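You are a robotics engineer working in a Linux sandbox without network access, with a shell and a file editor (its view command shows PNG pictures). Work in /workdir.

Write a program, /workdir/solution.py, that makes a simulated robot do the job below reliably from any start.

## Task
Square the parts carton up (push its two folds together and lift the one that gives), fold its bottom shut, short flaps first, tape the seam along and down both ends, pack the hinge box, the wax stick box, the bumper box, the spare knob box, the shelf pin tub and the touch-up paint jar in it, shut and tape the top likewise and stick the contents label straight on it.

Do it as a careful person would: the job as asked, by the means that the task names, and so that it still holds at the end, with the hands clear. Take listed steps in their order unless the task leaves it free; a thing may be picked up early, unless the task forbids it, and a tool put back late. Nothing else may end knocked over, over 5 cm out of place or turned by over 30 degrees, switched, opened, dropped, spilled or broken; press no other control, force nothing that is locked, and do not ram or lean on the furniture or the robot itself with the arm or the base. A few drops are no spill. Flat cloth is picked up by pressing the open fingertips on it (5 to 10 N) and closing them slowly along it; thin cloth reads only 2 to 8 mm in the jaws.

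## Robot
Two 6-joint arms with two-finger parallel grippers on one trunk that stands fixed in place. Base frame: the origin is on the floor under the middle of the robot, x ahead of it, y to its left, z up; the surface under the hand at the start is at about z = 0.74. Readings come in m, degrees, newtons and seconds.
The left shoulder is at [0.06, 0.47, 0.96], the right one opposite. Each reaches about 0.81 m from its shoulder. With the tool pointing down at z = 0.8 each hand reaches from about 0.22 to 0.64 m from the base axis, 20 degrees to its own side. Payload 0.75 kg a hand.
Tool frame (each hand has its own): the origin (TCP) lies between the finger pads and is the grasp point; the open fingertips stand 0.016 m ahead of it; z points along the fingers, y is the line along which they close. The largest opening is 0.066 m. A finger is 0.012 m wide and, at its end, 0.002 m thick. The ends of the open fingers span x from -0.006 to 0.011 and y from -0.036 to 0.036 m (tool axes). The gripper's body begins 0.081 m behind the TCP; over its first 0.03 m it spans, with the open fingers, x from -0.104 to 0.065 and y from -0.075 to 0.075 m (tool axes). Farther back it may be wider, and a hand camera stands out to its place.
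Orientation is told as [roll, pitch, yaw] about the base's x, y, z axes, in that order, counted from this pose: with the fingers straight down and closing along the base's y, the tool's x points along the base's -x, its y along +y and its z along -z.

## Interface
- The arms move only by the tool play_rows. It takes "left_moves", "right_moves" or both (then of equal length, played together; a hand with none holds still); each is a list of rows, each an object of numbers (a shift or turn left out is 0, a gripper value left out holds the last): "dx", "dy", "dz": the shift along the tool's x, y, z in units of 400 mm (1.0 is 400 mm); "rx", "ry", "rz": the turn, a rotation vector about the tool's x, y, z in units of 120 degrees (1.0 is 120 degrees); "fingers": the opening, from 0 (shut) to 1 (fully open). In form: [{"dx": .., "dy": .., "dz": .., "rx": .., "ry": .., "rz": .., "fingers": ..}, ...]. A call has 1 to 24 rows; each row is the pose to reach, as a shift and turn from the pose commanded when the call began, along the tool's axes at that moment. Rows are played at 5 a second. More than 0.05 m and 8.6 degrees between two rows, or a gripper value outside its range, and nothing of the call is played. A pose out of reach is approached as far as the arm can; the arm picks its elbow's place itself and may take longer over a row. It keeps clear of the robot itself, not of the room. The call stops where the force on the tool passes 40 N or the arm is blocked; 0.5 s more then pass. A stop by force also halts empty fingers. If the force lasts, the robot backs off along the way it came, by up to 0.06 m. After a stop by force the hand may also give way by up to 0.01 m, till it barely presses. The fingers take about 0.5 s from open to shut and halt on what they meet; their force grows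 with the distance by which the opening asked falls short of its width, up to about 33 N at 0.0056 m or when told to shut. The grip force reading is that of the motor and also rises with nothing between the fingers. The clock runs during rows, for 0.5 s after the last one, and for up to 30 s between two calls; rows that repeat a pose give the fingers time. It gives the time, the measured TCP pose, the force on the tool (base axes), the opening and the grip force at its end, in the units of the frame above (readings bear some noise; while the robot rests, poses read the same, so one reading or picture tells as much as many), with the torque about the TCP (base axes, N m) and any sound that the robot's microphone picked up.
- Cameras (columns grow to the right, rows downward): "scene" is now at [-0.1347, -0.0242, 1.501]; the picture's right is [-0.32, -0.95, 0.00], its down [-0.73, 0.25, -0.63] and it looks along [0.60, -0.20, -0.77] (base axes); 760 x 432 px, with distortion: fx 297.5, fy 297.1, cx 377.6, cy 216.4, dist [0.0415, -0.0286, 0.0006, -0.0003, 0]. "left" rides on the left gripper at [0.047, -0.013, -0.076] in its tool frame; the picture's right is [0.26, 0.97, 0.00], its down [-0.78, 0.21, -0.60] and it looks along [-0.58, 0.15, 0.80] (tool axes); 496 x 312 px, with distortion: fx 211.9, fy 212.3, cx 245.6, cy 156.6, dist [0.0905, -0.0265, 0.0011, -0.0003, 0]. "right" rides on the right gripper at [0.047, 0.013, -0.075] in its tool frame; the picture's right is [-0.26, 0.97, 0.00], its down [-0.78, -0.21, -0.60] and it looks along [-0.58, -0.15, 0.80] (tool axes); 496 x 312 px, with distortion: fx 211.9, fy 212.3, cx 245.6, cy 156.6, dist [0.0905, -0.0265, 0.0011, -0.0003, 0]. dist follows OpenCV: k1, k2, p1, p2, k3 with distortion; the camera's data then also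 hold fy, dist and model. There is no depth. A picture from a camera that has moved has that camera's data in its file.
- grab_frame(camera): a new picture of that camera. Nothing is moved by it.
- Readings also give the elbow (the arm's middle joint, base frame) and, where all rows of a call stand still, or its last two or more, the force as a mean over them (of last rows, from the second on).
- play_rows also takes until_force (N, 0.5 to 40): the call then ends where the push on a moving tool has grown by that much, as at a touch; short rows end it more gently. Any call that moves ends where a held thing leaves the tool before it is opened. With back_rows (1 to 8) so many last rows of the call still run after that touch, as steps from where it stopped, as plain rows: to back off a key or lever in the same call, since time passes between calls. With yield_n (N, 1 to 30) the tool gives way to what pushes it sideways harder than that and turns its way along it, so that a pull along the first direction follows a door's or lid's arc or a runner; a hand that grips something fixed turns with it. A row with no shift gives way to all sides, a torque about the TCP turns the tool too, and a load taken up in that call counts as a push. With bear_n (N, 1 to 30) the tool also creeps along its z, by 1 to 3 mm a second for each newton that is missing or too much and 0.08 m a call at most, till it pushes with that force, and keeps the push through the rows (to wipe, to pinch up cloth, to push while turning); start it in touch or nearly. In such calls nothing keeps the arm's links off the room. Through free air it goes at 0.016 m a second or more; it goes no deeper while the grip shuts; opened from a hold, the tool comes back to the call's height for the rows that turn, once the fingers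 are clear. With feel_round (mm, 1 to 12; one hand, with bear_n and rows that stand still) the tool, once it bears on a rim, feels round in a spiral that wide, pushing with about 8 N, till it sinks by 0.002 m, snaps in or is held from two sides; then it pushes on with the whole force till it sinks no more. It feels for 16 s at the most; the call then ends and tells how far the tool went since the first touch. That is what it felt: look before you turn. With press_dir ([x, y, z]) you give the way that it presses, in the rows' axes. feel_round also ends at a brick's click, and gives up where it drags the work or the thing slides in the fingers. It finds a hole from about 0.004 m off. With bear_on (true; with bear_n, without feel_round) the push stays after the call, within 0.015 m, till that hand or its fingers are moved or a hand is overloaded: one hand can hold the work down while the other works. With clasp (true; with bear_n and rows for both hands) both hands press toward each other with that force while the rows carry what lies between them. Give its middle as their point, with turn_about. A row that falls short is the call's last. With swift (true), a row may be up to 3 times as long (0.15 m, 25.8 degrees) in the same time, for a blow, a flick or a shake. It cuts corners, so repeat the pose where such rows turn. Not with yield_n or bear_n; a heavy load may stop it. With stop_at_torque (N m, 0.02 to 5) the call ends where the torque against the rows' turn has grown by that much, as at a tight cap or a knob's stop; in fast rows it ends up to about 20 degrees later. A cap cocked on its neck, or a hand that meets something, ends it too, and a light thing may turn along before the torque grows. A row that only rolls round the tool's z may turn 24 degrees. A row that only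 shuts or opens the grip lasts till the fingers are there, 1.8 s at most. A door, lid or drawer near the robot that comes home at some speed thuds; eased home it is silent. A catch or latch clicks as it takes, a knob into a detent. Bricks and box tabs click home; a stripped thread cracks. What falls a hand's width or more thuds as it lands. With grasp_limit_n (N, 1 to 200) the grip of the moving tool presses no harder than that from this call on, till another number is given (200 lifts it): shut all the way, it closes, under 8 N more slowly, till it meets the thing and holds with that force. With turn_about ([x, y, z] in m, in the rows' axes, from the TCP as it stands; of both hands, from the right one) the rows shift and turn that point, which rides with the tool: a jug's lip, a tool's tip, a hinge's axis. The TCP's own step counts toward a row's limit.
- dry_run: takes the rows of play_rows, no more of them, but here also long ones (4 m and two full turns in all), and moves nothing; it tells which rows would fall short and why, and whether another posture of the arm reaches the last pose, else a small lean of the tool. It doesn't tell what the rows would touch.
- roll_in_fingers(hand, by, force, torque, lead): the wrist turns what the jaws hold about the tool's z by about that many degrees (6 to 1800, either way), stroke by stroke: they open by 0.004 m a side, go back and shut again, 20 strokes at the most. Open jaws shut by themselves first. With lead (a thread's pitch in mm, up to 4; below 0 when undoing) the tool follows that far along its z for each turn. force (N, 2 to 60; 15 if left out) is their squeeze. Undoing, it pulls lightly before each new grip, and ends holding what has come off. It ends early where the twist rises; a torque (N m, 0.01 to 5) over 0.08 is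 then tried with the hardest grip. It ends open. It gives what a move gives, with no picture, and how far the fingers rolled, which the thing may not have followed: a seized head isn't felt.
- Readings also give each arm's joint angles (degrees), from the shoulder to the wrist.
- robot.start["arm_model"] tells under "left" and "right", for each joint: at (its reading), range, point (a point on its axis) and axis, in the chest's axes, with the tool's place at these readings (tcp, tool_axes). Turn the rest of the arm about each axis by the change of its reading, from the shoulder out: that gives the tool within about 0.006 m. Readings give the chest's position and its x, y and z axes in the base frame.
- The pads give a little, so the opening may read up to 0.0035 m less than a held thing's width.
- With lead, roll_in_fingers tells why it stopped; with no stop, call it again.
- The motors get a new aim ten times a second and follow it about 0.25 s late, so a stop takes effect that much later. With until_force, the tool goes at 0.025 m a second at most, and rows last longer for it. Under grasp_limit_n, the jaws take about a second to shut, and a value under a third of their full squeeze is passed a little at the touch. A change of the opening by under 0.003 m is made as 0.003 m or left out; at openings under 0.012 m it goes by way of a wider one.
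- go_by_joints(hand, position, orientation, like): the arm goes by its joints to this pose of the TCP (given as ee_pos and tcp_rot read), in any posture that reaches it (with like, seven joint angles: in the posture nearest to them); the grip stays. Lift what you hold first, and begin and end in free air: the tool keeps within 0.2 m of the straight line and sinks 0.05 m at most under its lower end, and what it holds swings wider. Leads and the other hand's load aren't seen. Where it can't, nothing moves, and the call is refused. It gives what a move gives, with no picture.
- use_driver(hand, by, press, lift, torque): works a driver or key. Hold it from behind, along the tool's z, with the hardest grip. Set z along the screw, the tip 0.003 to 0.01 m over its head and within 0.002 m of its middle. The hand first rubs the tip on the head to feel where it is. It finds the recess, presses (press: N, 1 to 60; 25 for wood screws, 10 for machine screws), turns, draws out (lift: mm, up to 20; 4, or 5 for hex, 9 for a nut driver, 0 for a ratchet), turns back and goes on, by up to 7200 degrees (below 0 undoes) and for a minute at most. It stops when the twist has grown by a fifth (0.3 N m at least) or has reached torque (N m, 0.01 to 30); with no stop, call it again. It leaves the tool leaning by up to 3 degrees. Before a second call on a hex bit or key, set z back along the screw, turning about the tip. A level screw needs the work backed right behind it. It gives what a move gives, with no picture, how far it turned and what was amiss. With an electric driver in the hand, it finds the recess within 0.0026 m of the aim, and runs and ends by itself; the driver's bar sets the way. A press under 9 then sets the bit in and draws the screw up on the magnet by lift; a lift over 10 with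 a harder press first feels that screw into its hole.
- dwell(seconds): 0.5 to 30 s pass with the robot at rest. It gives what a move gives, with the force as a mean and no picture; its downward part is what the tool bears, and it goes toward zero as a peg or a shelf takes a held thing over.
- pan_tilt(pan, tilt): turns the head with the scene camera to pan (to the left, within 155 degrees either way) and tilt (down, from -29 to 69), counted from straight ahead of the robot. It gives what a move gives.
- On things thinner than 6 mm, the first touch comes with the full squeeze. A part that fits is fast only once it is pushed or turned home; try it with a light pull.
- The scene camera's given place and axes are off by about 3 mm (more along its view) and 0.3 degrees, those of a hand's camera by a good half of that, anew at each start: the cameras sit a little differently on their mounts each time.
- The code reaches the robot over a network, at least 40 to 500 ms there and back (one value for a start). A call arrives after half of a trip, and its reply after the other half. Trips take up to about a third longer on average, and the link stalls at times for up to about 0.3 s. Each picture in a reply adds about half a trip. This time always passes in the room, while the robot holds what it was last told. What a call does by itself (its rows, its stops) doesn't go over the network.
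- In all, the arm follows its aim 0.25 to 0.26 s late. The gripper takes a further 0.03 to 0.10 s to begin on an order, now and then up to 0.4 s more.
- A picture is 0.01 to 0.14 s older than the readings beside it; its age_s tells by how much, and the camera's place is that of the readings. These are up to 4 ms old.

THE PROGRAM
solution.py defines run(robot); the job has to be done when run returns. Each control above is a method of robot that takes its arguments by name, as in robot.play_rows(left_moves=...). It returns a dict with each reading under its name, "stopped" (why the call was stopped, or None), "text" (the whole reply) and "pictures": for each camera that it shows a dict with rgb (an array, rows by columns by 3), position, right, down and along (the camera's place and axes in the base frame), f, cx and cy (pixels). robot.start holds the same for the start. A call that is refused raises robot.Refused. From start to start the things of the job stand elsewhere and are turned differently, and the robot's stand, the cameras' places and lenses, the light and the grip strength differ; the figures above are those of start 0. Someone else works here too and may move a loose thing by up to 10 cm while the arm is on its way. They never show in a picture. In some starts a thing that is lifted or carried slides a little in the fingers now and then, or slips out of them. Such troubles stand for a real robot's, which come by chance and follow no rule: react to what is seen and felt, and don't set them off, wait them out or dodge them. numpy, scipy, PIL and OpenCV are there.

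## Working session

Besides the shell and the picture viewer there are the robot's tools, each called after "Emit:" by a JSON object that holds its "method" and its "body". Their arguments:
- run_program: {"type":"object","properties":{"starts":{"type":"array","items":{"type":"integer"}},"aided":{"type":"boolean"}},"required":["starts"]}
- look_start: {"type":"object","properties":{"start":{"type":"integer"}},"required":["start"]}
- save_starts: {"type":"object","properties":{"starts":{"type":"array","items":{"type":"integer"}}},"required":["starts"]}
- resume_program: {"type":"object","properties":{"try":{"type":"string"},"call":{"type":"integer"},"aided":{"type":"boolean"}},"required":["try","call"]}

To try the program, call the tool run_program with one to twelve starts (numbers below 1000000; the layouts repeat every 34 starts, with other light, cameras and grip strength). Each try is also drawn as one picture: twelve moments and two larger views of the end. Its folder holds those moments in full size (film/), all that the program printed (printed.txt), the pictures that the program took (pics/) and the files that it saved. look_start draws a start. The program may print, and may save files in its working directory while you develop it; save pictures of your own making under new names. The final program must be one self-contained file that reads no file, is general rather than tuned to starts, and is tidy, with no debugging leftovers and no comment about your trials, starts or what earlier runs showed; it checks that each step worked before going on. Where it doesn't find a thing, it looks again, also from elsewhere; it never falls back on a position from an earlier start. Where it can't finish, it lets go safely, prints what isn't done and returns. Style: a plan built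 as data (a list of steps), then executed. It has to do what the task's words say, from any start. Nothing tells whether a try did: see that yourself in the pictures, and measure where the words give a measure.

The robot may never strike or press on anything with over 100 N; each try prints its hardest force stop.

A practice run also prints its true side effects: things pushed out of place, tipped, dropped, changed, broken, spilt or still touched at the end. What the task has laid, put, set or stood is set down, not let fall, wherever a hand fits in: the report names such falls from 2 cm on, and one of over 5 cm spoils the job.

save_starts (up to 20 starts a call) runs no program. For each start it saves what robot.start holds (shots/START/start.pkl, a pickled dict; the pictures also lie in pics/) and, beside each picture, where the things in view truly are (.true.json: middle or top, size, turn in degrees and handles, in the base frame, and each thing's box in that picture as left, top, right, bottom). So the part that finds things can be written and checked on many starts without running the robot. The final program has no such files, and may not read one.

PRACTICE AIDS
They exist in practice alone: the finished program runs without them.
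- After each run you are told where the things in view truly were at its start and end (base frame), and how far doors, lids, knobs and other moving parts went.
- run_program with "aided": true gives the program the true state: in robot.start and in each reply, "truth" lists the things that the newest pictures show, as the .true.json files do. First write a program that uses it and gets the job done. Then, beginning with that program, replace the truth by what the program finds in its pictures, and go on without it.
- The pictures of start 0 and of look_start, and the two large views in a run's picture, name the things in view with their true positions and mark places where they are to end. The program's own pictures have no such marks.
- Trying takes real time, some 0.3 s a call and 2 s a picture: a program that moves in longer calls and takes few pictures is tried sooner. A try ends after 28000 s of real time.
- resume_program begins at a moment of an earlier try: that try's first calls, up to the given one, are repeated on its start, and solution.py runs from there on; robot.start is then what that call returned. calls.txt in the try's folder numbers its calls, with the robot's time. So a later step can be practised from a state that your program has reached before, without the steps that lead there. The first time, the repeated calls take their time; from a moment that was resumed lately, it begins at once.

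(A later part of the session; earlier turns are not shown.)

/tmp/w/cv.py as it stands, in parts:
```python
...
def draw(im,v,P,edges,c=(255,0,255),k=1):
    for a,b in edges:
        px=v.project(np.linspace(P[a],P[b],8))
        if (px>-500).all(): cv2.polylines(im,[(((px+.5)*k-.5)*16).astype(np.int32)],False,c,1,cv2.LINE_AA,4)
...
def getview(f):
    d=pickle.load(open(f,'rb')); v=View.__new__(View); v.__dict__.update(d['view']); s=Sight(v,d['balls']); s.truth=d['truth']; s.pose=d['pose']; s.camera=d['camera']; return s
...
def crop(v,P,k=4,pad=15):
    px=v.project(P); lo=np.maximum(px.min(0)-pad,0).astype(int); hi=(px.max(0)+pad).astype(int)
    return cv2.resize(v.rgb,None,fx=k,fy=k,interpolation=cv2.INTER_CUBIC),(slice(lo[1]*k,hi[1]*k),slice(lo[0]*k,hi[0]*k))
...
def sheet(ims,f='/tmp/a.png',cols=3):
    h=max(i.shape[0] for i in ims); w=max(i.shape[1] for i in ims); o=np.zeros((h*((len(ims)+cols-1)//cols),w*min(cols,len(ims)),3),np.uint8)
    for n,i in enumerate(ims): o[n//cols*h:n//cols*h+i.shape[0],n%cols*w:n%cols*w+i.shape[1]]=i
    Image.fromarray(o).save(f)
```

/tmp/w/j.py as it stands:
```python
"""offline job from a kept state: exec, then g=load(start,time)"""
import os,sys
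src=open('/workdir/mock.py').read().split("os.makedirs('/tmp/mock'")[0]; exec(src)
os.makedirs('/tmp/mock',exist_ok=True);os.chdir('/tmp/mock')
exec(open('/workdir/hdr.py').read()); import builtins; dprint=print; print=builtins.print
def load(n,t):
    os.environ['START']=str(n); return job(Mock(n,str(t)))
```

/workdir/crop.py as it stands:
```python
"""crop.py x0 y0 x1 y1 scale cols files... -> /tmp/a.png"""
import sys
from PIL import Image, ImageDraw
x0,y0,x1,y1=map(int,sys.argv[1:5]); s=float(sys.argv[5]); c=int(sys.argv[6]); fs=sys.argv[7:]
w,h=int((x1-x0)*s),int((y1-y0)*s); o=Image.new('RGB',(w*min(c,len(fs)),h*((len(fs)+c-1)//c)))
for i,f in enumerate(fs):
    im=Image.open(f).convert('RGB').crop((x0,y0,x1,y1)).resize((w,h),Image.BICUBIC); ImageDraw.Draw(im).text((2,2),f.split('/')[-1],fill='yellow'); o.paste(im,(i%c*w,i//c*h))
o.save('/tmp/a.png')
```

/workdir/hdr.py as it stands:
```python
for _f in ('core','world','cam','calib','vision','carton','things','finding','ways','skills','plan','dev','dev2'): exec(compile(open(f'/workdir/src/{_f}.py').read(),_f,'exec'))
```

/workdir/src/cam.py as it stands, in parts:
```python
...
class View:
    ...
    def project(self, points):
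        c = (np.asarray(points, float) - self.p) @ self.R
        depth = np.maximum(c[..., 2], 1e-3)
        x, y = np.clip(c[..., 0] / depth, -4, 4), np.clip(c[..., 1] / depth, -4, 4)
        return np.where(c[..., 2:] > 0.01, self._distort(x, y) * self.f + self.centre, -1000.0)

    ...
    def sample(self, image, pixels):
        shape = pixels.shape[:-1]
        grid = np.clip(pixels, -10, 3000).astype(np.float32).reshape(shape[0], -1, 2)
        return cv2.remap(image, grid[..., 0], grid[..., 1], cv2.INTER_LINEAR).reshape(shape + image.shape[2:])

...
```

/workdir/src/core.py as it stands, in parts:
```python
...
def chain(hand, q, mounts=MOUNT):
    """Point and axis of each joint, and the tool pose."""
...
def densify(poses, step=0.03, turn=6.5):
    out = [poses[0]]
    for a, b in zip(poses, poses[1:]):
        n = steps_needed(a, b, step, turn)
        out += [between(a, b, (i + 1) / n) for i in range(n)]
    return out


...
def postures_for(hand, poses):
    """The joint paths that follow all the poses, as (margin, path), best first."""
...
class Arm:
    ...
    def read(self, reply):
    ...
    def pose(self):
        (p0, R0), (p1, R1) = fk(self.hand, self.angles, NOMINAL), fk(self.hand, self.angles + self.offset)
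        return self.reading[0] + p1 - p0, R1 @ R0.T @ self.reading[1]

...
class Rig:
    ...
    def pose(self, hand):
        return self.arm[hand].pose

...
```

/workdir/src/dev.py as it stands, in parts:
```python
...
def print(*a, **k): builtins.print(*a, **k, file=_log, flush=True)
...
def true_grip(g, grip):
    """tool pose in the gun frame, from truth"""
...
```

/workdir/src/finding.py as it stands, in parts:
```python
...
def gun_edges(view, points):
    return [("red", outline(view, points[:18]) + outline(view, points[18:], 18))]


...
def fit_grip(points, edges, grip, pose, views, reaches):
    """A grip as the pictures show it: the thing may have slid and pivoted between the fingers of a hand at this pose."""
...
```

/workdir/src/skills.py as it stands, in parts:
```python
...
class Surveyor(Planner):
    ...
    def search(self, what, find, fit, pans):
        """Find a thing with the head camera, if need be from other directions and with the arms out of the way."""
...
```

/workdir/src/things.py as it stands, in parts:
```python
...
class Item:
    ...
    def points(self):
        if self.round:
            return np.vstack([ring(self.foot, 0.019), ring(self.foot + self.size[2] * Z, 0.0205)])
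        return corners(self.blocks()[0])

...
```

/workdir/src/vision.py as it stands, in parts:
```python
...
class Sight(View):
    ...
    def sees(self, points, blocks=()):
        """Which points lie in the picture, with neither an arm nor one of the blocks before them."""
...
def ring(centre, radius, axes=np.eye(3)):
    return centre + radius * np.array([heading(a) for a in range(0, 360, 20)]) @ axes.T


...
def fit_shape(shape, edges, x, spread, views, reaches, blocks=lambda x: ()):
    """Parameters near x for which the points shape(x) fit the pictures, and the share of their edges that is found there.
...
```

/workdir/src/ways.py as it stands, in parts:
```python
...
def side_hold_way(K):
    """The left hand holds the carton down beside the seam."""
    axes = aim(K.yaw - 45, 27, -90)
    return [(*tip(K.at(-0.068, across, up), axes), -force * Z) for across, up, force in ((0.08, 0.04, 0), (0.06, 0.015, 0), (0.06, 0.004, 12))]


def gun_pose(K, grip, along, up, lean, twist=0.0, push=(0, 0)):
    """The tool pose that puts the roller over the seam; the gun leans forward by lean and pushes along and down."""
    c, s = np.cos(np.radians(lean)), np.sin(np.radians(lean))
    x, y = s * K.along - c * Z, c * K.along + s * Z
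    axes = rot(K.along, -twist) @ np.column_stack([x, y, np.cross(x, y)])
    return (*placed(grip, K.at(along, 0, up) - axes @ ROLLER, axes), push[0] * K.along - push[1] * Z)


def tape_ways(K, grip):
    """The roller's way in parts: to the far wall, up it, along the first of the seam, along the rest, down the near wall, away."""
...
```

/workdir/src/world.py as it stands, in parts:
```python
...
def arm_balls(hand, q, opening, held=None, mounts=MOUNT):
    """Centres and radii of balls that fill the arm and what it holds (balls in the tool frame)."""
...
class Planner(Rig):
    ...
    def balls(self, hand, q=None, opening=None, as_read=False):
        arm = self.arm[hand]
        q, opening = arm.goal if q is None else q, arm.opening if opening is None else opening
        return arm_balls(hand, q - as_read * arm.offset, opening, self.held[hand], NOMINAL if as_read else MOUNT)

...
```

View /tmp/a.png

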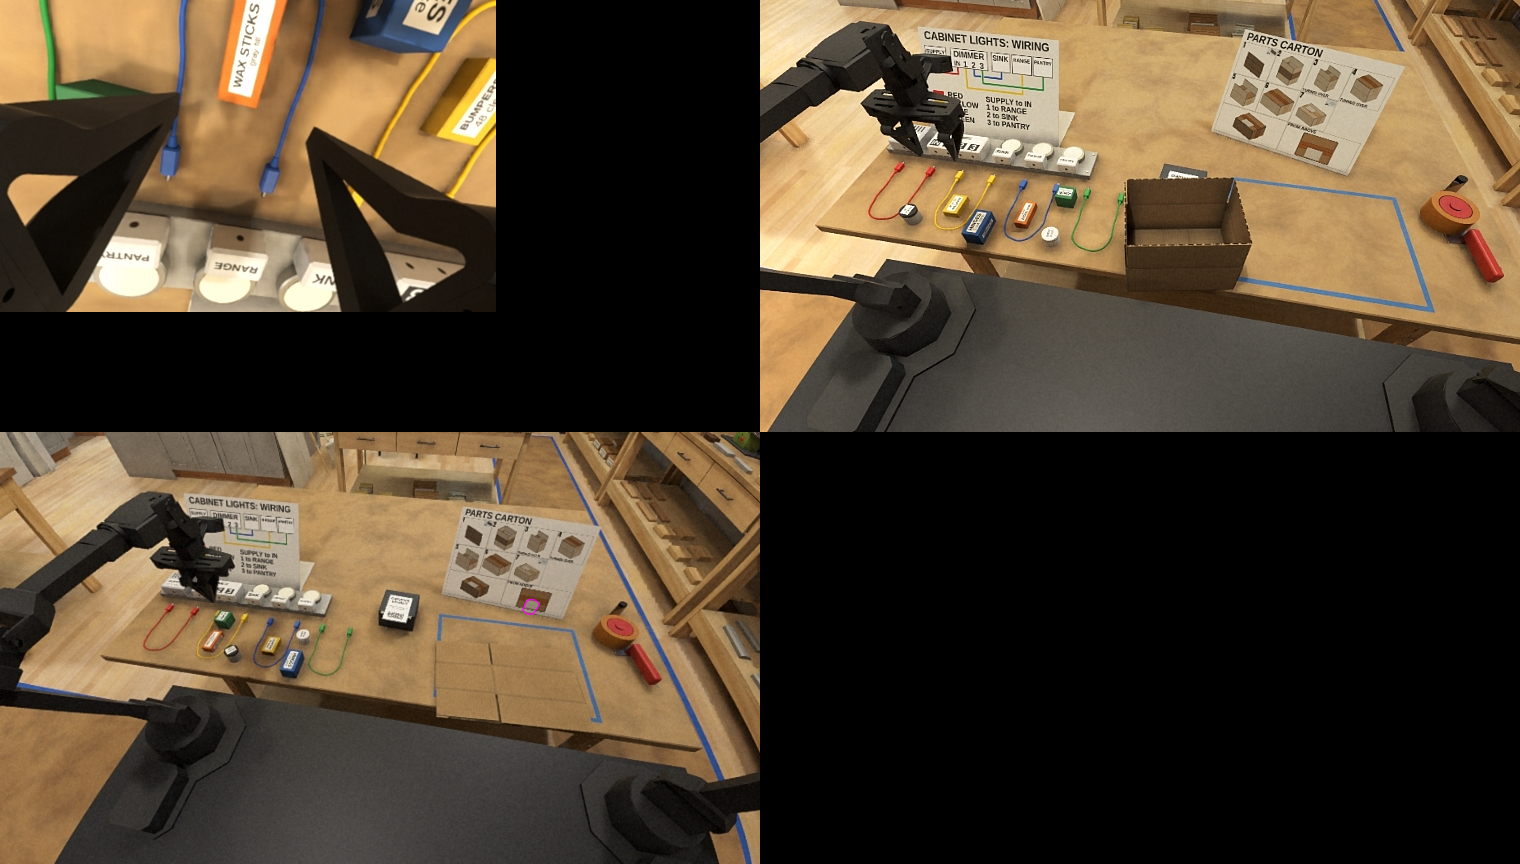

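```bash
cd /workdir && sed -n '/== 11 /,/== 12 /p' runs/084_start2/log.txt | grep -v "see \|!!" | cut -c1-130 | sed -n '8,60p'; sed -n '/== 11 /,/== 12 /p' runs/084_start3/log.txt | grep -B4 -A4 "stopped" | cut -c1-130; grep -h " IN \|unseen" runs/084_start{2,3,6,18}/log.txt; sed -n '/== 17 /,/== 18 /p' runs/084_start2/log.txt | cut -c1-140
```

```text
   true   [0.0567 0.     0.0031] [ 0.  -0.3 -0. ]
#384  r p[ 0.448 -0.651  0.824] e[-1. -0. -1.] dq[-0.1 -0.1  0.1  0.4  0.2 -0.8] F[-3.  0.  0.] o0.0219
   true   [0.056  0.     0.0039] [ 0.  -1.6 -0. ]
#385  r p[ 0.448 -0.651  0.879] e[-1. -0. -6.] dq[-0.1  0.7 -0.1  0.3  0.3 -0.5] F[ 2. -0. -8.] o0.0216
   true   [0.0562 0.     0.0037] [ 0.  -1.2 -0. ]
#394 press l p[ 0.348 -0.05   0.946] e[-2.  0.  2.] dq[-0.2 -0.5  0.4 -0.  -0.3 -0. ] F[ 2. -5. 18.] o0.0651
#394  C[0.302, -0.16, 0.876] y-66 t90 lb=90 fb=90 bb=90 rb=90 lw=90 
  gun grip [0.0537 0.     0.0081] [ 0.   1.8 -0. ] 0.59
   true   [0.0558 0.     0.0035] [ 0.  -1.5 -0. ]
400 r(172,5,-20) lean -65 e[-1.  0. -4.] F[ 2.  1. -8.] o0.0216
401 r(162,4,-49) lean -65 e[-0. -1. -3.] F[-4. -4. -4.] o0.0216
402 r(143,6,-58) lean -65 e[ 0. -0. -2.] F[-0. -2. -6.] o0.0216
403 r(135,4,-60) lean -65 e[-1. -1. -4.] F[ 3. -1. -4.] o0.0216
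   >> 404 ['heard: rip']
404 r(135,1,-17) lean -65 e[-3. -0. -7.] F[ 2. -2. -6.] o0.0216
405 r(149,4,17) lean -39 e[ 1.  3. -3.] F[ 1.  4. -6.] o0.0216
406 r(110,5,26) lean 1 e[-0.  3. -2.] F[ 1.  2. -4.] o0.0216
   >> 409 ['heard: rip']
409 r(110,-0,12) lean 0 e[ 1. -1. -2.] F[-0.  3.  0.] o0.0216
   >> 410 ['heard: rip, rip']
410 r(32,-0,12) lean 5 e[ 2. -1. -2.] F[2. 1. 2.] o0.0216
#415 press l p[ 0.414 -0.024  0.936] e[-1.  1. -2.] dq[-0.  -0.2  0.5  0.3 -0.1  0. ] F[ 9. -5. 15.] o0.0
#415  C[0.301, -0.159, 0.876] y-66 t90 lb=90 bb=90 fb=90 rb=90 lw=90 
  gun grip [0.0558 0.     0.0081] [0.  3.3 0. ] 0.52
   true   [0.0567 0.     0.0036] [ 0.  -0.9  0. ]
   >> 418 ['heard: rip, rip, rip']
418 r(-104,3,12) lean 11 e[ 2. -1. -1.] F[-1.  2.  1.] o0.0216
419 r(-115,5,31) lean 25 e[ 2. -1.  4.] F[ 2. -0. -4.] o0.0216
420 r(-148,3,23) lean 56 e[ 3. -1.  7.] F[10. -4. -5.] o0.0216
421 r(-149,6,-5) lean 75 e[ 1. -1.  9.] F[-7.  3. -4.] o0.0216
   >> 424 ['heard: rip']
424 r(-135,9,-24) lean 75 e[ -1.   0. -12.] F[-19.   7.  -8.] o0.0216
   >> 425 ['heard: rip']
425 r(-137,8,-59) lean 74 e[ 0. -1.  1.] F[ 4. -3. -1.] o0.0216
426 r(-158,7,-57) lean 69 e[ 0. -0. -1.] F[ 3. -1. -3.] o0.0216
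   >> 427 ['stopped in row 4 (right hand): the force on the tool passed its limit at 40 N (the readings are from after the stop); 
427 r(-150,3,-96) lean 64 e[0. 0. 0.] F[10. -5. -2.] o0.0216
   >> 428 ['stopped in row 6 (right hand): the force on the tool passed its limit at 40 N (the readings are from after the stop); 
428 r(-147,1,-98) lean 58 e[-0.  0. -0.] F[10. -5. -2.] o0.0216
   >> 429 ['heard: snap']
429 r(-168,7,41) lean 19 e[-5. -4.  9.] F[ 0. -0. -7.] o0.0216
430 r(-169,6,82) lean 9 e[-5. -5. 10.] F[-6.  3. -5.] o0.0216
  tilt 8
  gun grip [0.0542 0.     0.0082] [0.  4.1 0. ] 0.58
   true   [0.0569 0.     0.0036] [-0.  -0.8  0. ]
  tilt 6
#441  r p[ 0.455 -0.733  0.779] e[-6.  3. -6.] dq[-0.4  0.6  0.3  0.9 -0.9 -0. ] F[ 2. -1.  0.] o0.0216
KEEP 11 tape the bottom time 863.8 n 456
== 12 turn the carton over t=864 real 618
   >> 404 ['heard: rip']
404 r(-135,10,-32) lean 73 e[  2.   3. -13.] F[-10.   4.  -7.] o0.0223
405 r(-135,11,-63) lean 73 e[2. 3. 0.] F[ 3. -4. -1.] o0.0223
406 r(-159,13,-63) lean 67 e[ 1.  3. -1.] F[ 4. -1. -3.] o0.0223
   >> 407 ['stopped in row 5 (right hand): the force on the tool passed its limit at 40 N (the readings are from after the stop); 
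407 r(-153,6,-95) lean 60 e[-0.  0.  0.] F[12. -7. -3.] o0.0223
408 r(-175,8,7) lean 32 e[-6. -5. 10.] F[-6.  4. -5.] o0.0223
409 r(-174,9,39) lean 17 e[-5. -4.  9.] F[-2.  2. -7.] o0.0223
   >> 410 ['heard: snap']
   IN wax stick box du-1 da0 yaw-1 tilt0 [ 7. 29.]
   IN bumper box du2 da0 yaw-1 tilt0 [ 7. 27.]
   IN hinge box du-1 da5 yaw1 tilt3 [ 4. 47.]
   IN touch-up paint jar du5 da0 yaw3 tilt5 [ 3. 49.]
   IN shelf pin tub du-0 da-2 yaw87 tilt9 [ 3. 43.]
   IN spare knob box du-1 da4 yaw0 tilt3 [44. 87.]
   IN wax stick box du1 da2 yaw0 tilt0 [ 7. 29.]
   IN bumper box du-0 da4 yaw0 tilt0 [ 7. 27.]
   IN hinge box du1 da6 yaw2 tilt3 [ 3. 48.]
   IN touch-up paint jar du4 da-3 yaw-43 tilt0 [ 4. 46.]
   IN wax stick box du-2 da-1 yaw0 tilt0 [ 7. 29.]
   IN bumper box du-1 da-0 yaw-1 tilt0 [ 7. 27.]
   IN hinge box du-2 da3 yaw1 tilt3 [ 4. 48.]
   IN touch-up paint jar du1 da-5 yaw-2 tilt0 [ 4. 46.]
   IN shelf pin tub du-0 da-3 yaw-13 tilt10 [ 3. 45.]
   IN spare knob box du-4 da3 yaw-89 tilt3 [44. 86.]
   IN wax stick box du3 da-0 yaw0 tilt1 [ 8. 31.]
   IN bumper box du1 da3 yaw1 tilt1 [ 8. 29.]
   IN hinge box du-2 da4 yaw1 tilt1 [ 7. 48.]
   IN touch-up paint jar du6 da-4 yaw-69 tilt6 [ 4. 51.]
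   IN shelf pin tub du0 da-5 yaw41 tilt8 [ 4. 45.]
   IN spare knob box du0 da3 yaw0 tilt1 [47. 88.]
== 17 pack the shelf pin tub t=1110 real 769
#608 see carton at [ 0.341 -0.034] -78.1 sh 2 fl [ 1. -2.] err [ 3. -2. -0.] 0.4 sh 2.4 true 0 0 0 1 [0.97]
#609 see carton at [ 0.341 -0.034] -78.1 sh 2 fl [ 1. -2.] err [ 3. -2. -0.] 0.4 sh 2.4 true 0 0 0 1 [0.96]
#612 see shelf pin tub [2. 1.] 0 [0.58]
#615 pick l p[0.357 0.546 0.759] e[-1. -0. -1.] dq[-0.1  0.   0.2  0.2 -0.3 -0.5] F[-1. -0. -0.] o0.061
  width 0.0383
#618 see carton at [ 0.339 -0.035] -77.9 sh 2 fl [ 1. -0.] err [ 1. -2. -0.] 0.6 sh 2.5 true 0 0 1 [0.99]
#621 see carton at [ 0.341 -0.034] -77.7 sh 2 fl [1. 2.] err [ 3. -2. -0.] 0.8 sh 2.5 true 0 0 0 1 [0.9]
   >> 628 ['stopped in row 3 (left hand): the force on the tool passed its limit at 44 N (the readings are from after the stop); the command
#628 above l p[ 0.393 -0.074  0.844] e[-0.  0. -0.] dq[0. 0. 0. 0. 0. 0.] F[-1.  1.  2.] o0.0383
#631 low l p[ 0.385 -0.071  0.781] e[0. 0. 1.] dq[-0.1 -0.  -0.1  0.3  0.3 -0. ] F[-6. 14.  0.] o0.0383
#632 at l p[ 0.382 -0.056  0.772] e[ 1. -1.  2.] dq[-0.  -0.1 -0.2  0.4 -0.1  0. ] F[-5. 10.  0.] o0.0383
#638 see shelf pin tub [-2.  2.] 0 TILT 9 [0.6  0.54]
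   IN shelf pin tub du-0 da-2 yaw87 tilt9 [ 3. 43.]
KEEP 17 pack the shelf pin tub time 1161.6 n 638
== 18 pack the spare knob box t=1162 real 802
```

```bash
cd /workdir && cat >> /tmp/w/j.py <<'E'
def kept(run,n,step):
    return load(n,[l for l in open('/workdir/cache/index.txt') if l.startswith(f'{run}_start{n} ') and l.split()[7]==str(step)][-1].split()[4])
E
cat > /tmp/w/t10.py <<'E'
exec(open('/tmp/w/j.py').read())
for s,st in ((2,11),(3,11),(6,11),(18,11),(2,20),(6,20),(18,20)):
    g=kept('084',s,st); K=g.carton; P=tape_ways(K,GUN_GRIP)
    b=lambda pose: round(np.degrees(ik(R,*pose[:2])[2]-ELBOW_LEAN)); 
    print(s,st,K.centre[:2].round(3),round(K.yaw),'off',np.degrees(g.arm[R].offset[:3]).round(1),[[b(p) for p in part] for part in P[3:]])
    if s==2:
      for lean,tw in ((75,0),(68,0),(66,0),(66,14),(66,-14),(62,0)): print('   ',lean,tw,[b(gun_pose(K,GUN_GRIP,al,up,lean,tw)) for al,up in ((-.148,-.014),(-.134,-.058),(-.15,-.05))])
E
python3 /tmp/w/t10.py; sed -n '/== 20 /,/== 21 /p' runs/084_start18/log.txt | grep " r(\|grip \[\|true  " | tail -20 | cut -c1-100
```

```text
2 11 [ 0.382 -0.124] -65 off [-0.1 -0.  -0.1] [[96, 85, 59, 51], [56, 57], [52, 62, 70, 78, 79]]
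    75 0 [51, 57, 51]
    68 0 [55, 61, 55]
    66 0 [56, 62, 56]
    66 14 [46, 55, 48]
    66 -14 [60, 64, 59]
    62 0 [58, 64, 59]
3 11 [ 0.379 -0.126] -64 off [ 0.2 -0.1  0.2] [[98, 87, 62, 55], [60, 60], [56, 65, 73, 80, 82]]
6 11 [ 0.373 -0.125] -57 off [ 1.1  0.3 -0.2] [[104, 95, 74, 69], [73, 73], [69, 77, 83, 88, 89]]
18 11 [ 0.369 -0.144] -67 off [ 1.3 -0.1 -0. ] [[101, 90, 64, 57], [62, 63], [58, 68, 75, 82, 84]]
2 20 [ 0.393 -0.171] -68 off [-0.1 -0.  -0.1] [[110, 99, 71, 66], [70, 67], [63, 71, 84, 93, 96]]
    75 0 [62, 65, 60]
    68 0 [66, 69, 65]
    66 0 [68, 70, 66]
    66 14 [63, 67, 62]
    66 -14 [68, 70, 66]
    62 0 [70, 73, 69]
6 20 [ 0.381 -0.141] -69 off [ 1.1  0.3 -0.2] [[103, 92, 60, 54], [59, 56], [51, 61, 75, 85, 89]]
18 20 [ 0.381 -0.14 ] -68 off [ 1.3 -0.1 -0. ] [[105, 94, 63, 56], [61, 58], [54, 63, 77, 87, 91]]
754 r(135,3,-17) lean -58 e[-2. -1. -2.] F[ 4.  1. -6.] o0.0218
755 r(148,4,16) lean -39 e[ 0.  0. -2.] F[-0. -2. -8.] o0.0218
756 r(111,6,25) lean 1 e[0. 1. 1.] F[-2.  1. -6.] o0.0218
757 r(112,4,13) lean 1 e[ 1. -0.  2.] F[ 1. -1.  4.] o0.0218
758 r(34,6,13) lean 5 e[2. 1. 2.] F[-0.  3.  0.] o0.0218
  gun grip [0.0561 0.     0.0067] [ 0.   3.7 -0. ] 0.56
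   true   [0.0566 0.     0.0046] [ 0.  -0.3 -0. ]
767 r(-105,11,14) lean 10 e[2. 1. 1.] F[-0. -1.  1.] o0.0218
768 r(-118,12,28) lean 24 e[-1.  0.  4.] F[ 3. -2. -5.] o0.0218
769 r(-153,11,19) lean 55 e[-0.  0.  7.] F[ 5. -2. -3.] o0.0218
770 r(-150,13,-11) lean 65 e[-0.  1.  7.] F[11. -4. -3.] o0.0218
772 r(-136,11,-23) lean 65 e[-1. -1. -5.] F[-2. -1. -6.] o0.0218
773 r(-137,13,-49) lean 65 e[-0.  1.  3.] F[-3. -1. -3.] o0.0218
774 r(-159,11,-46) lean 60 e[-1.  0.  3.] F[-5.  2. -3.] o0.0218
775 r(-161,9,-35) lean 49 e[-0.  0. -7.] F[-9.  4. -8.] o0.0218
776 r(-162,11,-8) lean 34 e[-1.  1. -7.] F[ 1. -1. -7.] o0.0218
777 r(-162,11,26) lean 19 e[-1.  1. -5.] F[-8.  4. -6.] o0.0218
778 r(-163,12,66) lean 10 e[-2.  1. -5.] F[-1.  0. -8.] o0.0218
  gun grip [0.0554 0.     0.0096] [-0.   1.9 -0. ] 0.59
   true   [0.0558 0.     0.0051] [ 0.  -0.7 -0. ]
```

```bash
cd /workdir && cat > /tmp/w/t10.py <<'E'
exec(open('/tmp/w/j.py').read())
for s,st in ((2,11),(3,11),(6,11),(18,11),(18,20)):
    g=kept('084',s,st); K=g.carton; P=tape_ways(K,GUN_GRIP); way=P[4][-1:]+P[5]
    path=postures_for(R,sum(P,[]))[0][1]; q=None; print(s,st,K.centre[:2].round(3),round(K.yaw))
    D=densify([w[:2] for w in way[1:4]],.02); q=min(path,key=lambda q:np.linalg.norm(fk(R,q)[0]-D[0][0]))
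    hold=arm_balls(L,ik(L,*side_hold_way(K)[-1][:2]),0)
    for d in D[:7:2]:
        q=ik(R,*d,near=q); pts,ax,(p,A)=chain(R,q); J=np.vstack([np.cross(ax,p-pts).T,ax.T]); amp=np.abs(np.linalg.inv(J.T)[:3])@(JOINT_FRICTION*JOINT_STIFFNESS)
        B=arm_balls(R,q,.022,GUN_HELD); G=cdist(B[0],hold[0])-B[1][:,None]-hold[1]; i,j=np.unravel_index(G.argmin(),G.shape)
        print('   ',np.degrees(q).round(),'wrist',pts[3].round(2),'amp',np.linalg.norm(amp).round(),'gap',(G.min()*1000).round(),i,j,len(B[0]),len(hold[0]))
E
python3 /tmp/w/t10.py; grep -n -B1 -A3 "passed its limit\|stopped" runs/084_start2/calls.txt | head -12 | cut -c1-200; ls runs/084_start2/film
```

```text
2 11 [ 0.382 -0.124] -65
    [  89.   52.   63.   78.  -67. -132.] wrist [0.07 0.07 0.97] amp 30.0 gap 56.0 76 64 97 81
    [  88.   47.   68.   78.  -66. -125.] wrist [0.07 0.06 1.  ] amp 28.0 gap 48.0 69 75 97 81
    [  87.   41.   72.   79.  -65. -118.] wrist [0.08 0.05 1.03] amp 27.0 gap 36.0 69 75 97 81
    [  86.   36.   76.   79.  -64. -112.] wrist [0.09 0.03 1.06] amp 26.0 gap 44.0 75 64 97 81
3 11 [ 0.379 -0.126] -64
    [  90.   51.   67.   77.  -67. -130.] wrist [0.06 0.07 0.97] amp 29.0 gap 56.0 76 64 97 81
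    [  89.   45.   71.   77.  -66. -123.] wrist [0.07 0.05 1.  ] amp 27.0 gap 49.0 75 64 97 81
    [  88.   40.   75.   78.  -65. -117.] wrist [0.07 0.04 1.03] amp 26.0 gap 40.0 69 75 97 81
    [  87.   34.   79.   78.  -64. -110.] wrist [0.08 0.02 1.06] amp 25.0 gap 44.0 75 64 97 81
6 11 [ 0.373 -0.125] -57
    [  92.   44.   81.   72.  -65. -122.] wrist [0.03 0.03 0.97] amp 24.0 gap 56.0 76 64 97 81
    [  91.   38.   84.   72.  -64. -115.] wrist [0.04 0.02 1.  ] amp 24.0 gap 49.0 75 64 97 81
    [  91.   33.   87.   73.  -63. -110.] wrist [0.05 0.   1.03] amp 24.0 gap 44.0 75 64 97 81
    [  89.   28.   90.   73.  -61. -104.] wrist [ 0.06 -0.01  1.06] amp 23.0 gap 44.0 75 64 97 81
18 11 [ 0.369 -0.144] -67
    [  90.   49.   69.   78.  -70. -129.] wrist [0.06 0.06 0.97] amp 28.0 gap 56.0 76 64 97 81
    [  89.   43.   74.   78.  -69. -122.] wrist [0.07 0.05 1.  ] amp 26.0 gap 46.0 69 75 97 81
    [  88.   38.   77.   79.  -68. -116.] wrist [0.07 0.04 1.03] amp 26.0 gap 36.0 69 75 97 81
    [  87.   33.   81.   79.  -67. -110.] wrist [0.08 0.02 1.06] amp 25.0 gap 44.0 75 64 97 81
18 20 [ 0.381 -0.14 ] -68
    [  84.   52.   65.   91.  -59. -128.] wrist [0.11 0.07 0.96] amp 30.0 gap 22.0 76 64 97 81
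    [  84.   47.   72.   85.  -61. -116.] wrist [0.11 0.05 0.98] amp 27.0 gap 16.0 69 75 97 81
    [  84.   42.   78.   80.  -63. -105.] wrist [0.11 0.03 0.99] amp 25.0 gap 23.0 69 75 97 81
    [ 84.  37.  85.  76. -66. -94.] wrist [0.11 0.01 1.  ] amp 24.0 gap 44.0 75 64 97 81
00_0s.png
01_648s.png
02_921s.png
03_1110s.png
04_1244s.png
05_1319s.png
06_1400s.png
07_1516s.png
08_1575s.png
09_1599s.png
10_1665s.png
11_1669s.png
```

```bash
cd /workdir && grep -h -B1 " IN " runs/084_start{2,6,18}/log.txt | grep see | cut -c1-70 | paste - - ; cat > /tmp/w/t11.py <<'E'
exec(open('/tmp/w/cv.py').read())
import re
ims=[]
for s in (2,6,18):
    log=open(f'/workdir/runs/084_start{s}/log.txt').read(); V=sorted(glob.glob(f'/workdir/runs/084_start{s}/views/*'))
    for st in (11,20):
        n=int(re.search(rf'KEEP {st} .* n (\d+)',log).group(1)); fs=[f for f in V if int(f[-9:-5])<=n][-3:]
        v=getview(fs[0]); K=kept('084',s,st).carton; im,sl=crop(v,K.points(),2); ims+=[im[sl][:312]]+[getview(f).rgb[:230,100:400] for f in fs[1:]]
sheet(ims,cols=6)
E
python3 /tmp/w/t11.py
```

```text
#516 see wax stick box [-1. -0.] 4 [0.9  0.74]	#549 see bumper box [1. 0.] -0 [0.97 0.83]
#580 see hinge box [-1.  2.] -0 [0.93 0.98]	#607 see touch-up paint jar [-1. -2.] 0 [0.55 0.2 ]
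#638 see shelf pin tub [-2.  2.] 0 TILT 9 [0.6  0.54]	#667 see spare knob box [-1.  2.] 1 [0.91 0.97]
#510 see wax stick box [ 2. -2.] -2 [0.86 0.87]	#538 see bumper box [ 1. -2.] 1 [0.97 0.84]
#567 see hinge box [ 0. -1.] -1 [0.98 0.97]	#596 see touch-up paint jar [9. 2.] 0 [0.45 0.2 ]
#624 see shelf pin tub [-2. -0.] 0 TILT 10 [0.75 0.09]	#653 see spare knob box [-3. -1.] 89 [0.32 0.92]
#507 see wax stick box [-1.  0.] 2 [0.95 0.83]	#541 see bumper box [-1. -1.] 0 [0.95 0.82]
#567 see hinge box [-2.  0.] -0 [0.72 0.96]	#594 see touch-up paint jar [-4.  1.] 0 TILT 6 [0.5  0.38]
#623 see shelf pin tub [-1.  3.] 0 TILT 8 [0.85 0.  ]	#651 see spare knob box [-1.  1.] 1 [0.8  0.97]
```

View /tmp/a.png

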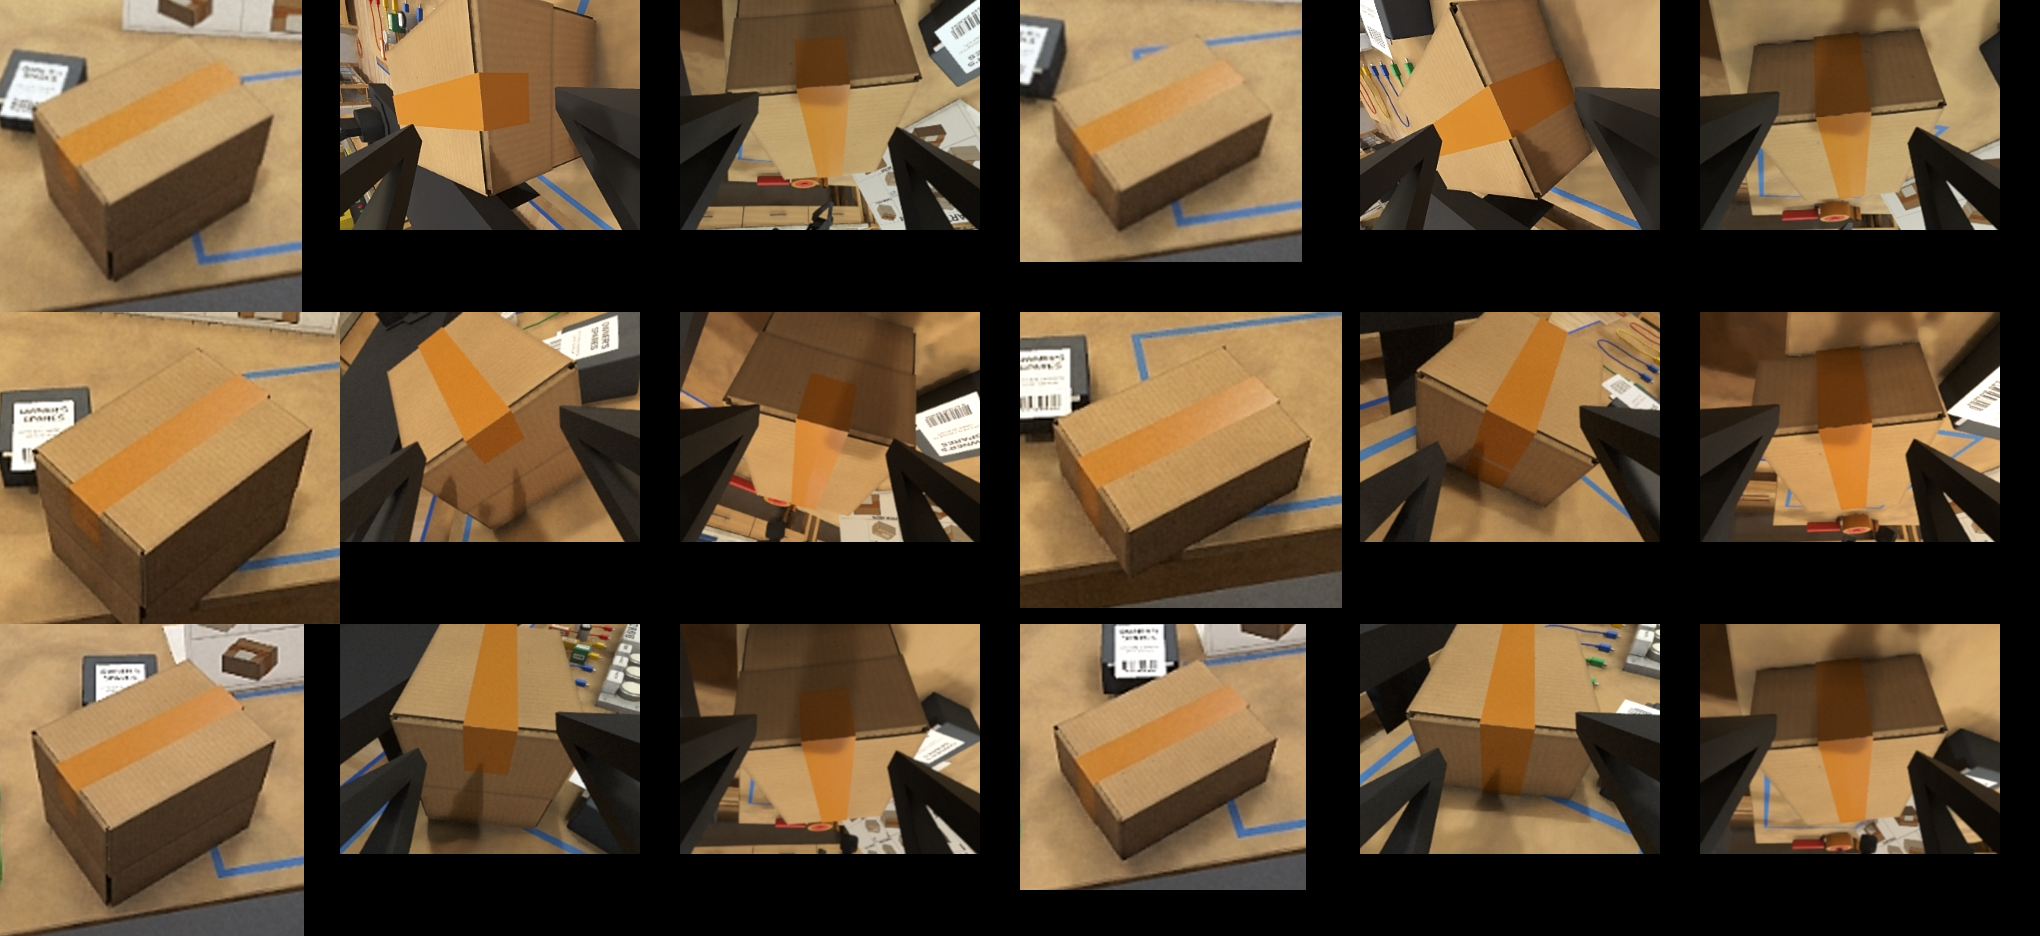

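```bash
cd /workdir && cat > /tmp/w/t12.py <<'E'
exec(open('/tmp/w/cv.py').read())
import re
def contrast(view,K,along,up):
    P=np.array([K.at(along,a,up) for a in np.arange(-.07,.0701,.005)]); seen=view.sees(P)
    v=view.sample(view.red-view.blue,view.project(P))
    return (np.median(v[11:18])-np.median(np.r_[v[:5],v[-5:]])) if seen[11:18].all() else np.nan
for s in (2,6,18):
    log=open(f'/workdir/runs/084_start{s}/log.txt').read(); V=sorted(glob.glob(f'/workdir/runs/084_start{s}/views/*'))
    for st in (11,20):
        n=int(re.search(rf'KEEP {st} .* n (\d+)',log).group(1)); fs=[f for f in V if int(f[-9:-5])<=n][-3:]; K=kept('084',s,st).carton
        for f,side in zip(fs[1:],(1,-1)):
            v=getview(f); print(s,st,side,np.round([100*contrast(v,K,side*a,.002) for a in (0,.03,.06,.09,.11)]).astype(int),np.round([100*contrast(v,K,side*.124,-d) for d in np.arange(.01,.1,.01)]).astype(int))
E
python3 /tmp/w/t12.py 2>&1 | grep -v Warn; python3 crop.py 2>&1 | tail -1; ls start0/pics
```

```text
  v=getview(f); print(s,st,side,np.round([100*contrast(v,K,side*a,.002) for a in (0,.03,.06,.09,.11)]).astype(int),np.round([100*contrast(v,K,side*.124,-d) for d in np.arange(.01,.1,.01)]).astype(int))
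2 11 1 [80 82 82 81 82] [                  73                   74                   74                   74                   75                   11                    1                    0
 -9223372036854775808]
2 11 -1 [57 59 58 57 47] [67 63 63 64 63 26  5  5  4]
2 20 1 [-9223372036854775808                   81                   84                   79                   79] [71 68 73 74 74 79 78 78 77]
2 20 -1 [57 59 62 64 63] [65 66 66 65 69 69 71 74 73]
6 11 1 [80 82 80 80 77] [83 85 83 24  5  2  3  3  2]
6 11 -1 [29 34 41 44 45] [84 82 81 84 85 23  0 -1 -1]
6 20 1 [77 80 80 80 77] [ 82  79  81  85  80  20  88  91 104]
6 20 -1 [69 65 63 62 58] [75 73 72 71 77 79 80 81 82]
18 11 1 [82 83 82 82 81] [75 76 75 75 76 10  2  0  0]
18 11 -1 [68 64 62 60 47] [73 69 66 66 64 23  8  7  5]
18 20 1 [81 81 83 81 81] [76 78 78 79 78 83 83 86 93]
18 20 -1 [63 62 60 61 52] [64 62 64 62 68 69 69 69 71]
ValueError: not enough values to unpack (expected 4, got 0)
000_left.json
000_left.png
000_right.json
000_right.png
000_scene.json
000_scene.png
```

```bash
cd /workdir && for s in 6 18 3; do sed -n '/== 11 /,/== 12 /p' runs/084_start$s/log.txt | grep " r(\|grip \[\|true  \|see carton" | sed -n '7,17p' | cut -c1-120; done
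```

```text
#373 see carton at [ 0.371 -0.123] -59.3 sh 0 fl [89. 50.] err [ 1. -1.  1.] -0.0 sh 0.8 true 88 88 48 47 [0.86]
#376 see carton at [ 0.37  -0.124] -59.0 sh 2 fl [90. 90.] err [ 2. -1.  1.] 0.1 sh 1.7 true 90 90 90 90 [0.88]
  gun grip [0.0583 0.     0.0071] [ 0.   1.2 -0. ] 0.54
   true   [0.0578 0.     0.004 ] [ 0.  -1.6 -0. ]
381 r(171,3,-20) lean -65 e[ 1. -0. -2.] F[ 2.  1. -7.] o0.0217
382 r(161,3,-48) lean -65 e[ 0. -1. -1.] F[ 0. -1. -6.] o0.0217
383 r(141,3,-60) lean -65 e[ 1. -1. -3.] F[ 2.  0. -6.] o0.0217
386 r(133,5,-56) lean -66 e[-1. -0. -1.] F[ 5. -0. -8.] o0.0217
387 r(132,2,-14) lean -64 e[-3. -0. -2.] F[ 2. -1. -7.] o0.0217
388 r(146,6,21) lean -39 e[0. 3. 2.] F[ 3.  4. -5.] o0.0217
389 r(108,7,28) lean 1 e[-0.  1.  3.] F[-1.  1. -6.] o0.0217
#390 see carton at [ 0.369 -0.143] -67.2 sh 2 fl [89. 51.] err [0. 0. 1.] 0.0 sh 1.2 true 87 87 49 50 [0.93]
#393 see carton at [ 0.369 -0.143] -67.0 sh 2 fl [90. 90.] err [-0.  1.  1.] 0.3 sh 1.7 true 90 90 90 90 [0.95]
  gun grip [0.0563 0.     0.0099] [ 0.   2.1 -0. ] 0.65
   true   [0.0574 0.     0.0061] [-0.  -1.9 -0. ]
398 r(172,5,-20) lean -66 e[ 0.  0. -3.] F[ 1.  1. -6.] o0.0218
399 r(161,4,-48) lean -66 e[-1. -1. -2.] F[-2. -0. -4.] o0.0218
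400 r(142,5,-60) lean -66 e[-0. -0. -3.] F[ 1.  1. -9.] o0.0218
402 r(136,3,-57) lean -65 e[-0. -1. -1.] F[ 5.  0. -8.] o0.0218
403 r(136,2,-17) lean -64 e[-1. -1. -2.] F[ 4. -1. -6.] o0.0218
404 r(150,6,17) lean -39 e[1. 1. 1.] F[ 1.  1. -4.] o0.0218
405 r(112,6,27) lean 1 e[1. 1. 2.] F[-1. -1. -4.] o0.0218
#370 see carton at [ 0.378 -0.126] -64.5 sh 1 fl [89. 49.] err [-1. -0.  1.] 0.2 sh 0.9 true 87 87 48 48 [0.97]
#375 see carton at [ 0.378 -0.125] -64.1 sh 2 fl [90. 90.] err [-1.  0.  1.] 0.4 sh 1.7 true 90 90 90 90 [0.99]
  gun grip [0.0538 0.     0.0073] [0.  4.8 0. ] 0.67
   true   [0.0548 0.     0.006 ] [-0.   0.3  0. ]
380 r(175,11,-21) lean -65 e[ 2.  0. -3.] F[ 2.  2. -6.] o0.022
381 r(164,11,-50) lean -65 e[ 0. -1. -2.] F[ 1.  1. -5.] o0.022
382 r(143,12,-62) lean -65 e[ 1. -1. -5.] F[-0. -1. -8.] o0.022
385 r(136,10,-59) lean -65 e[-1. -0. -1.] F[ 4.  0. -8.] o0.022
386 r(135,11,-16) lean -64 e[-2.  0. -3.] F[ 4.  1. -7.] o0.022
387 r(148,11,19) lean -39 e[0. 1. 0.] F[ 1.  2. -8.] o0.022
388 r(109,11,26) lean 0 e[-0.  2.  0.] F[ 2.  0. -6.] o0.022
```

```bash
cd /workdir && cat > /tmp/w/t13.py <<'E'
exec(open('/tmp/w/cv.py').read())
class G2: pass
def pairs(s,run='084'):
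    V=sorted(glob.glob(f'/workdir/runs/{run}_start{s}/views/*')); out=[]
    for i,f in enumerate(V[:-1]):
        if f.endswith('r.pkl') and V[i+1].endswith('s.pkl') and int(V[i+1][-9:-5])-int(f[-9:-5])<=3:
            a,b=getview(f),getview(V[i+1]); t=a.truth.get('red tape gun')
            if t and t['centre'][2]>.8: 
                g=G2(); g.fresh=a.truth; g.pose=lambda h:a.pose[h]; out.append((a,b,true_grip(g,GUN_GRIP)))
    return out
if __name__=='__main__' and len(sys.argv)<2:
  ims=[]
  for s in (2,3):
    for a,b,tg in pairs(s)[:2]:
        pose=a.pose[R]
        for views in ([a],[b],[a,b]):
            grip,share=fit_grip(GUN_RED,gun_edges,GUN_GRIP,pose,views,(.012,.006,.003)); r=lambda gr:(ROLLER-gr[0])@gr[1]
            print(s,len(views),((r(grip)-r(tg))*1000).round(),round(share,2),end=' | ')
        print()
        P=pose[0]+(GUN_RED-tg[0])@tg[1]@pose[1].T
        im=cv2.resize(a.rgb,None,fx=1.5,fy=1.5); draw(im,a,P,gun_edges(a,P)[0][1],(0,255,255),1.5); ims.append(im)
        im,sl=crop(b,P,6,10); draw(im,b,P,gun_edges(b,P)[0][1],(0,255,255),6); ims.append(im[sl][:468,:744])
  sheet(ims[:4],cols=2)
E
python3 /tmp/w/t13.py
```

```text
   true   [0.0559 0.     0.0036] [-0.  -1.6 -0. ]
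   true   [0.0567 0.     0.0036] [-0.  -0.9  0. ]
   true   [0.0569 0.     0.0036] [-0.  -0.8 -0. ]
   true   [0.0582 0.     0.004 ] [ 0.  -1.6  0. ]
   true   [0.0593 0.     0.0037] [ 0.  -0.4 -0. ]
   true   [0.059  0.     0.0045] [-0.  -0.1  0. ]
2 1 [ 2.  0. -5.] 0.54 | 2 1 [ 1.  0. -2.] 0.76 | 2 2 [ 2.  0. -6.] 0.59 | 
2 1 [ 1.  0. -8.] 0.57 | 2 1 [ 4.  0. 17.] 0.72 | 2 2 [ 1.  0. -8.] 0.53 | 
   true   [0.0548 0.     0.006 ] [-0.   0.3 -0. ]
   true   [0.0549 0.     0.0065] [-0.   1.7  0. ]
   true   [0.0526 0.     0.0059] [ 0.   1.3 -0. ]
3 1 [  2.   0. -14.] 0.55 | 3 1 [ 2.  0. -0.] 0.95 | 3 2 [ 1.  0. -7.] 0.64 | 
3 1 [ 1. -0. -9.] 0.51 | 3 1 [ 0. -0.  9.] 0.59 | 3 2 [ 0. -0. -8.] 0.57 | 
```

View /tmp/a.png

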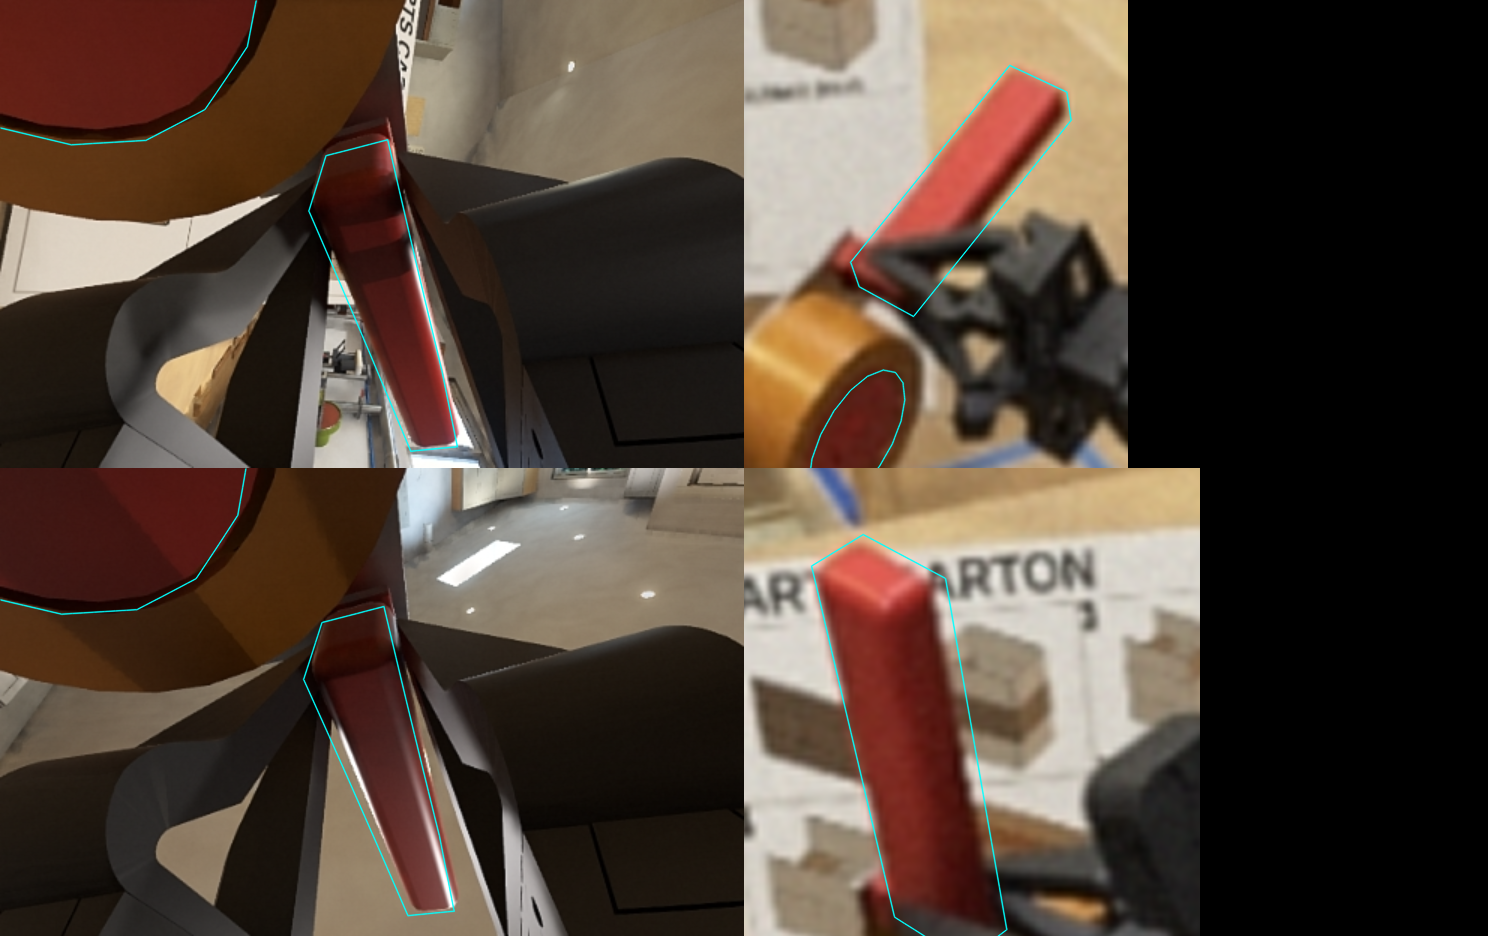

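```bash
cd /workdir && cat > /tmp/w/t14.py <<'E'
sys_argv=1
import sys; sys.argv.append('x')
exec(open('/tmp/w/t13.py').read())
import copy
_p=builtins.print
ALL=[p for s in (2,3,6,18) for p in pairs(s)]
def model(x):
    x0,x1,hy,hz,zc,rc,hx,hyy,hzz,hr=x
    sec=[(sy*(hy-rc+rc*np.cos(a)),zc+sz*(hz-rc+rc*np.sin(a))) for sy in (1,-1) for sz in (1,-1) for a in np.radians((15,75))]
    return np.vstack([ring(vec(hx,hyy,hzz),hr),[(e,y,z) for e in (x0,x1) for y,z in sec]])
views=[]
for a,b,tg in ALL:
    p,A=a.pose[R]; G=A@tg[1].T; o=p-G@tg[0]
    for v in (a,b):
        w=copy.copy(v); w.p=G.T@(v.p-o); w.R=G.T@v.R; w.balls=[(v.balls[0]-o)@G,v.balls[1]]; views.append(w)
x=[-.057,.068,.01,.017,-.001,.004,*HUB,.036]
x,sh=fit_shape(model,gun_edges,x,np.full(10,.003),views,(.004,.003,.002,.002)); print(x,sh)
for name,M in (('old',GUN_RED),('new',model(x))):
    E=[]
    for a,b,tg in ALL:
        row=[]
        for vs in ([a],[a,b]):
            grip,share=fit_grip(M,gun_edges,GUN_GRIP,a.pose[R],vs,(.012,.006,.003)); r=lambda gr:(ROLLER-gr[0])@gr[1]; row+=[*((r(grip)-r(tg))*1000)[[0,2]],share]
        E.append(row)
    E=np.array(E); print(name,E.mean(0).round(2),E.std(0).round(2),np.abs(E).max(0).round(1))
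E
python3 /tmp/w/t14.py | grep -v true
```

```text
[-0.0547  0.0698  0.009   0.0171 -0.0001  0.0048  0.1273  0.0282  0.0235  0.0351] 0.42230517965468967
old [ 0.96 -5.25  0.54  0.59 -3.18  0.57] [0.77 4.91 0.04 1.21 5.65 0.05] [ 2.4 13.6  0.6  2.6 11.7  0.7]
new [ 0.   -1.01  0.54 -0.11 -0.17  0.65] [1.06 6.24 0.08 0.94 5.18 0.05] [ 2.3 11.7  0.7  2.5  9.5  0.8]
```

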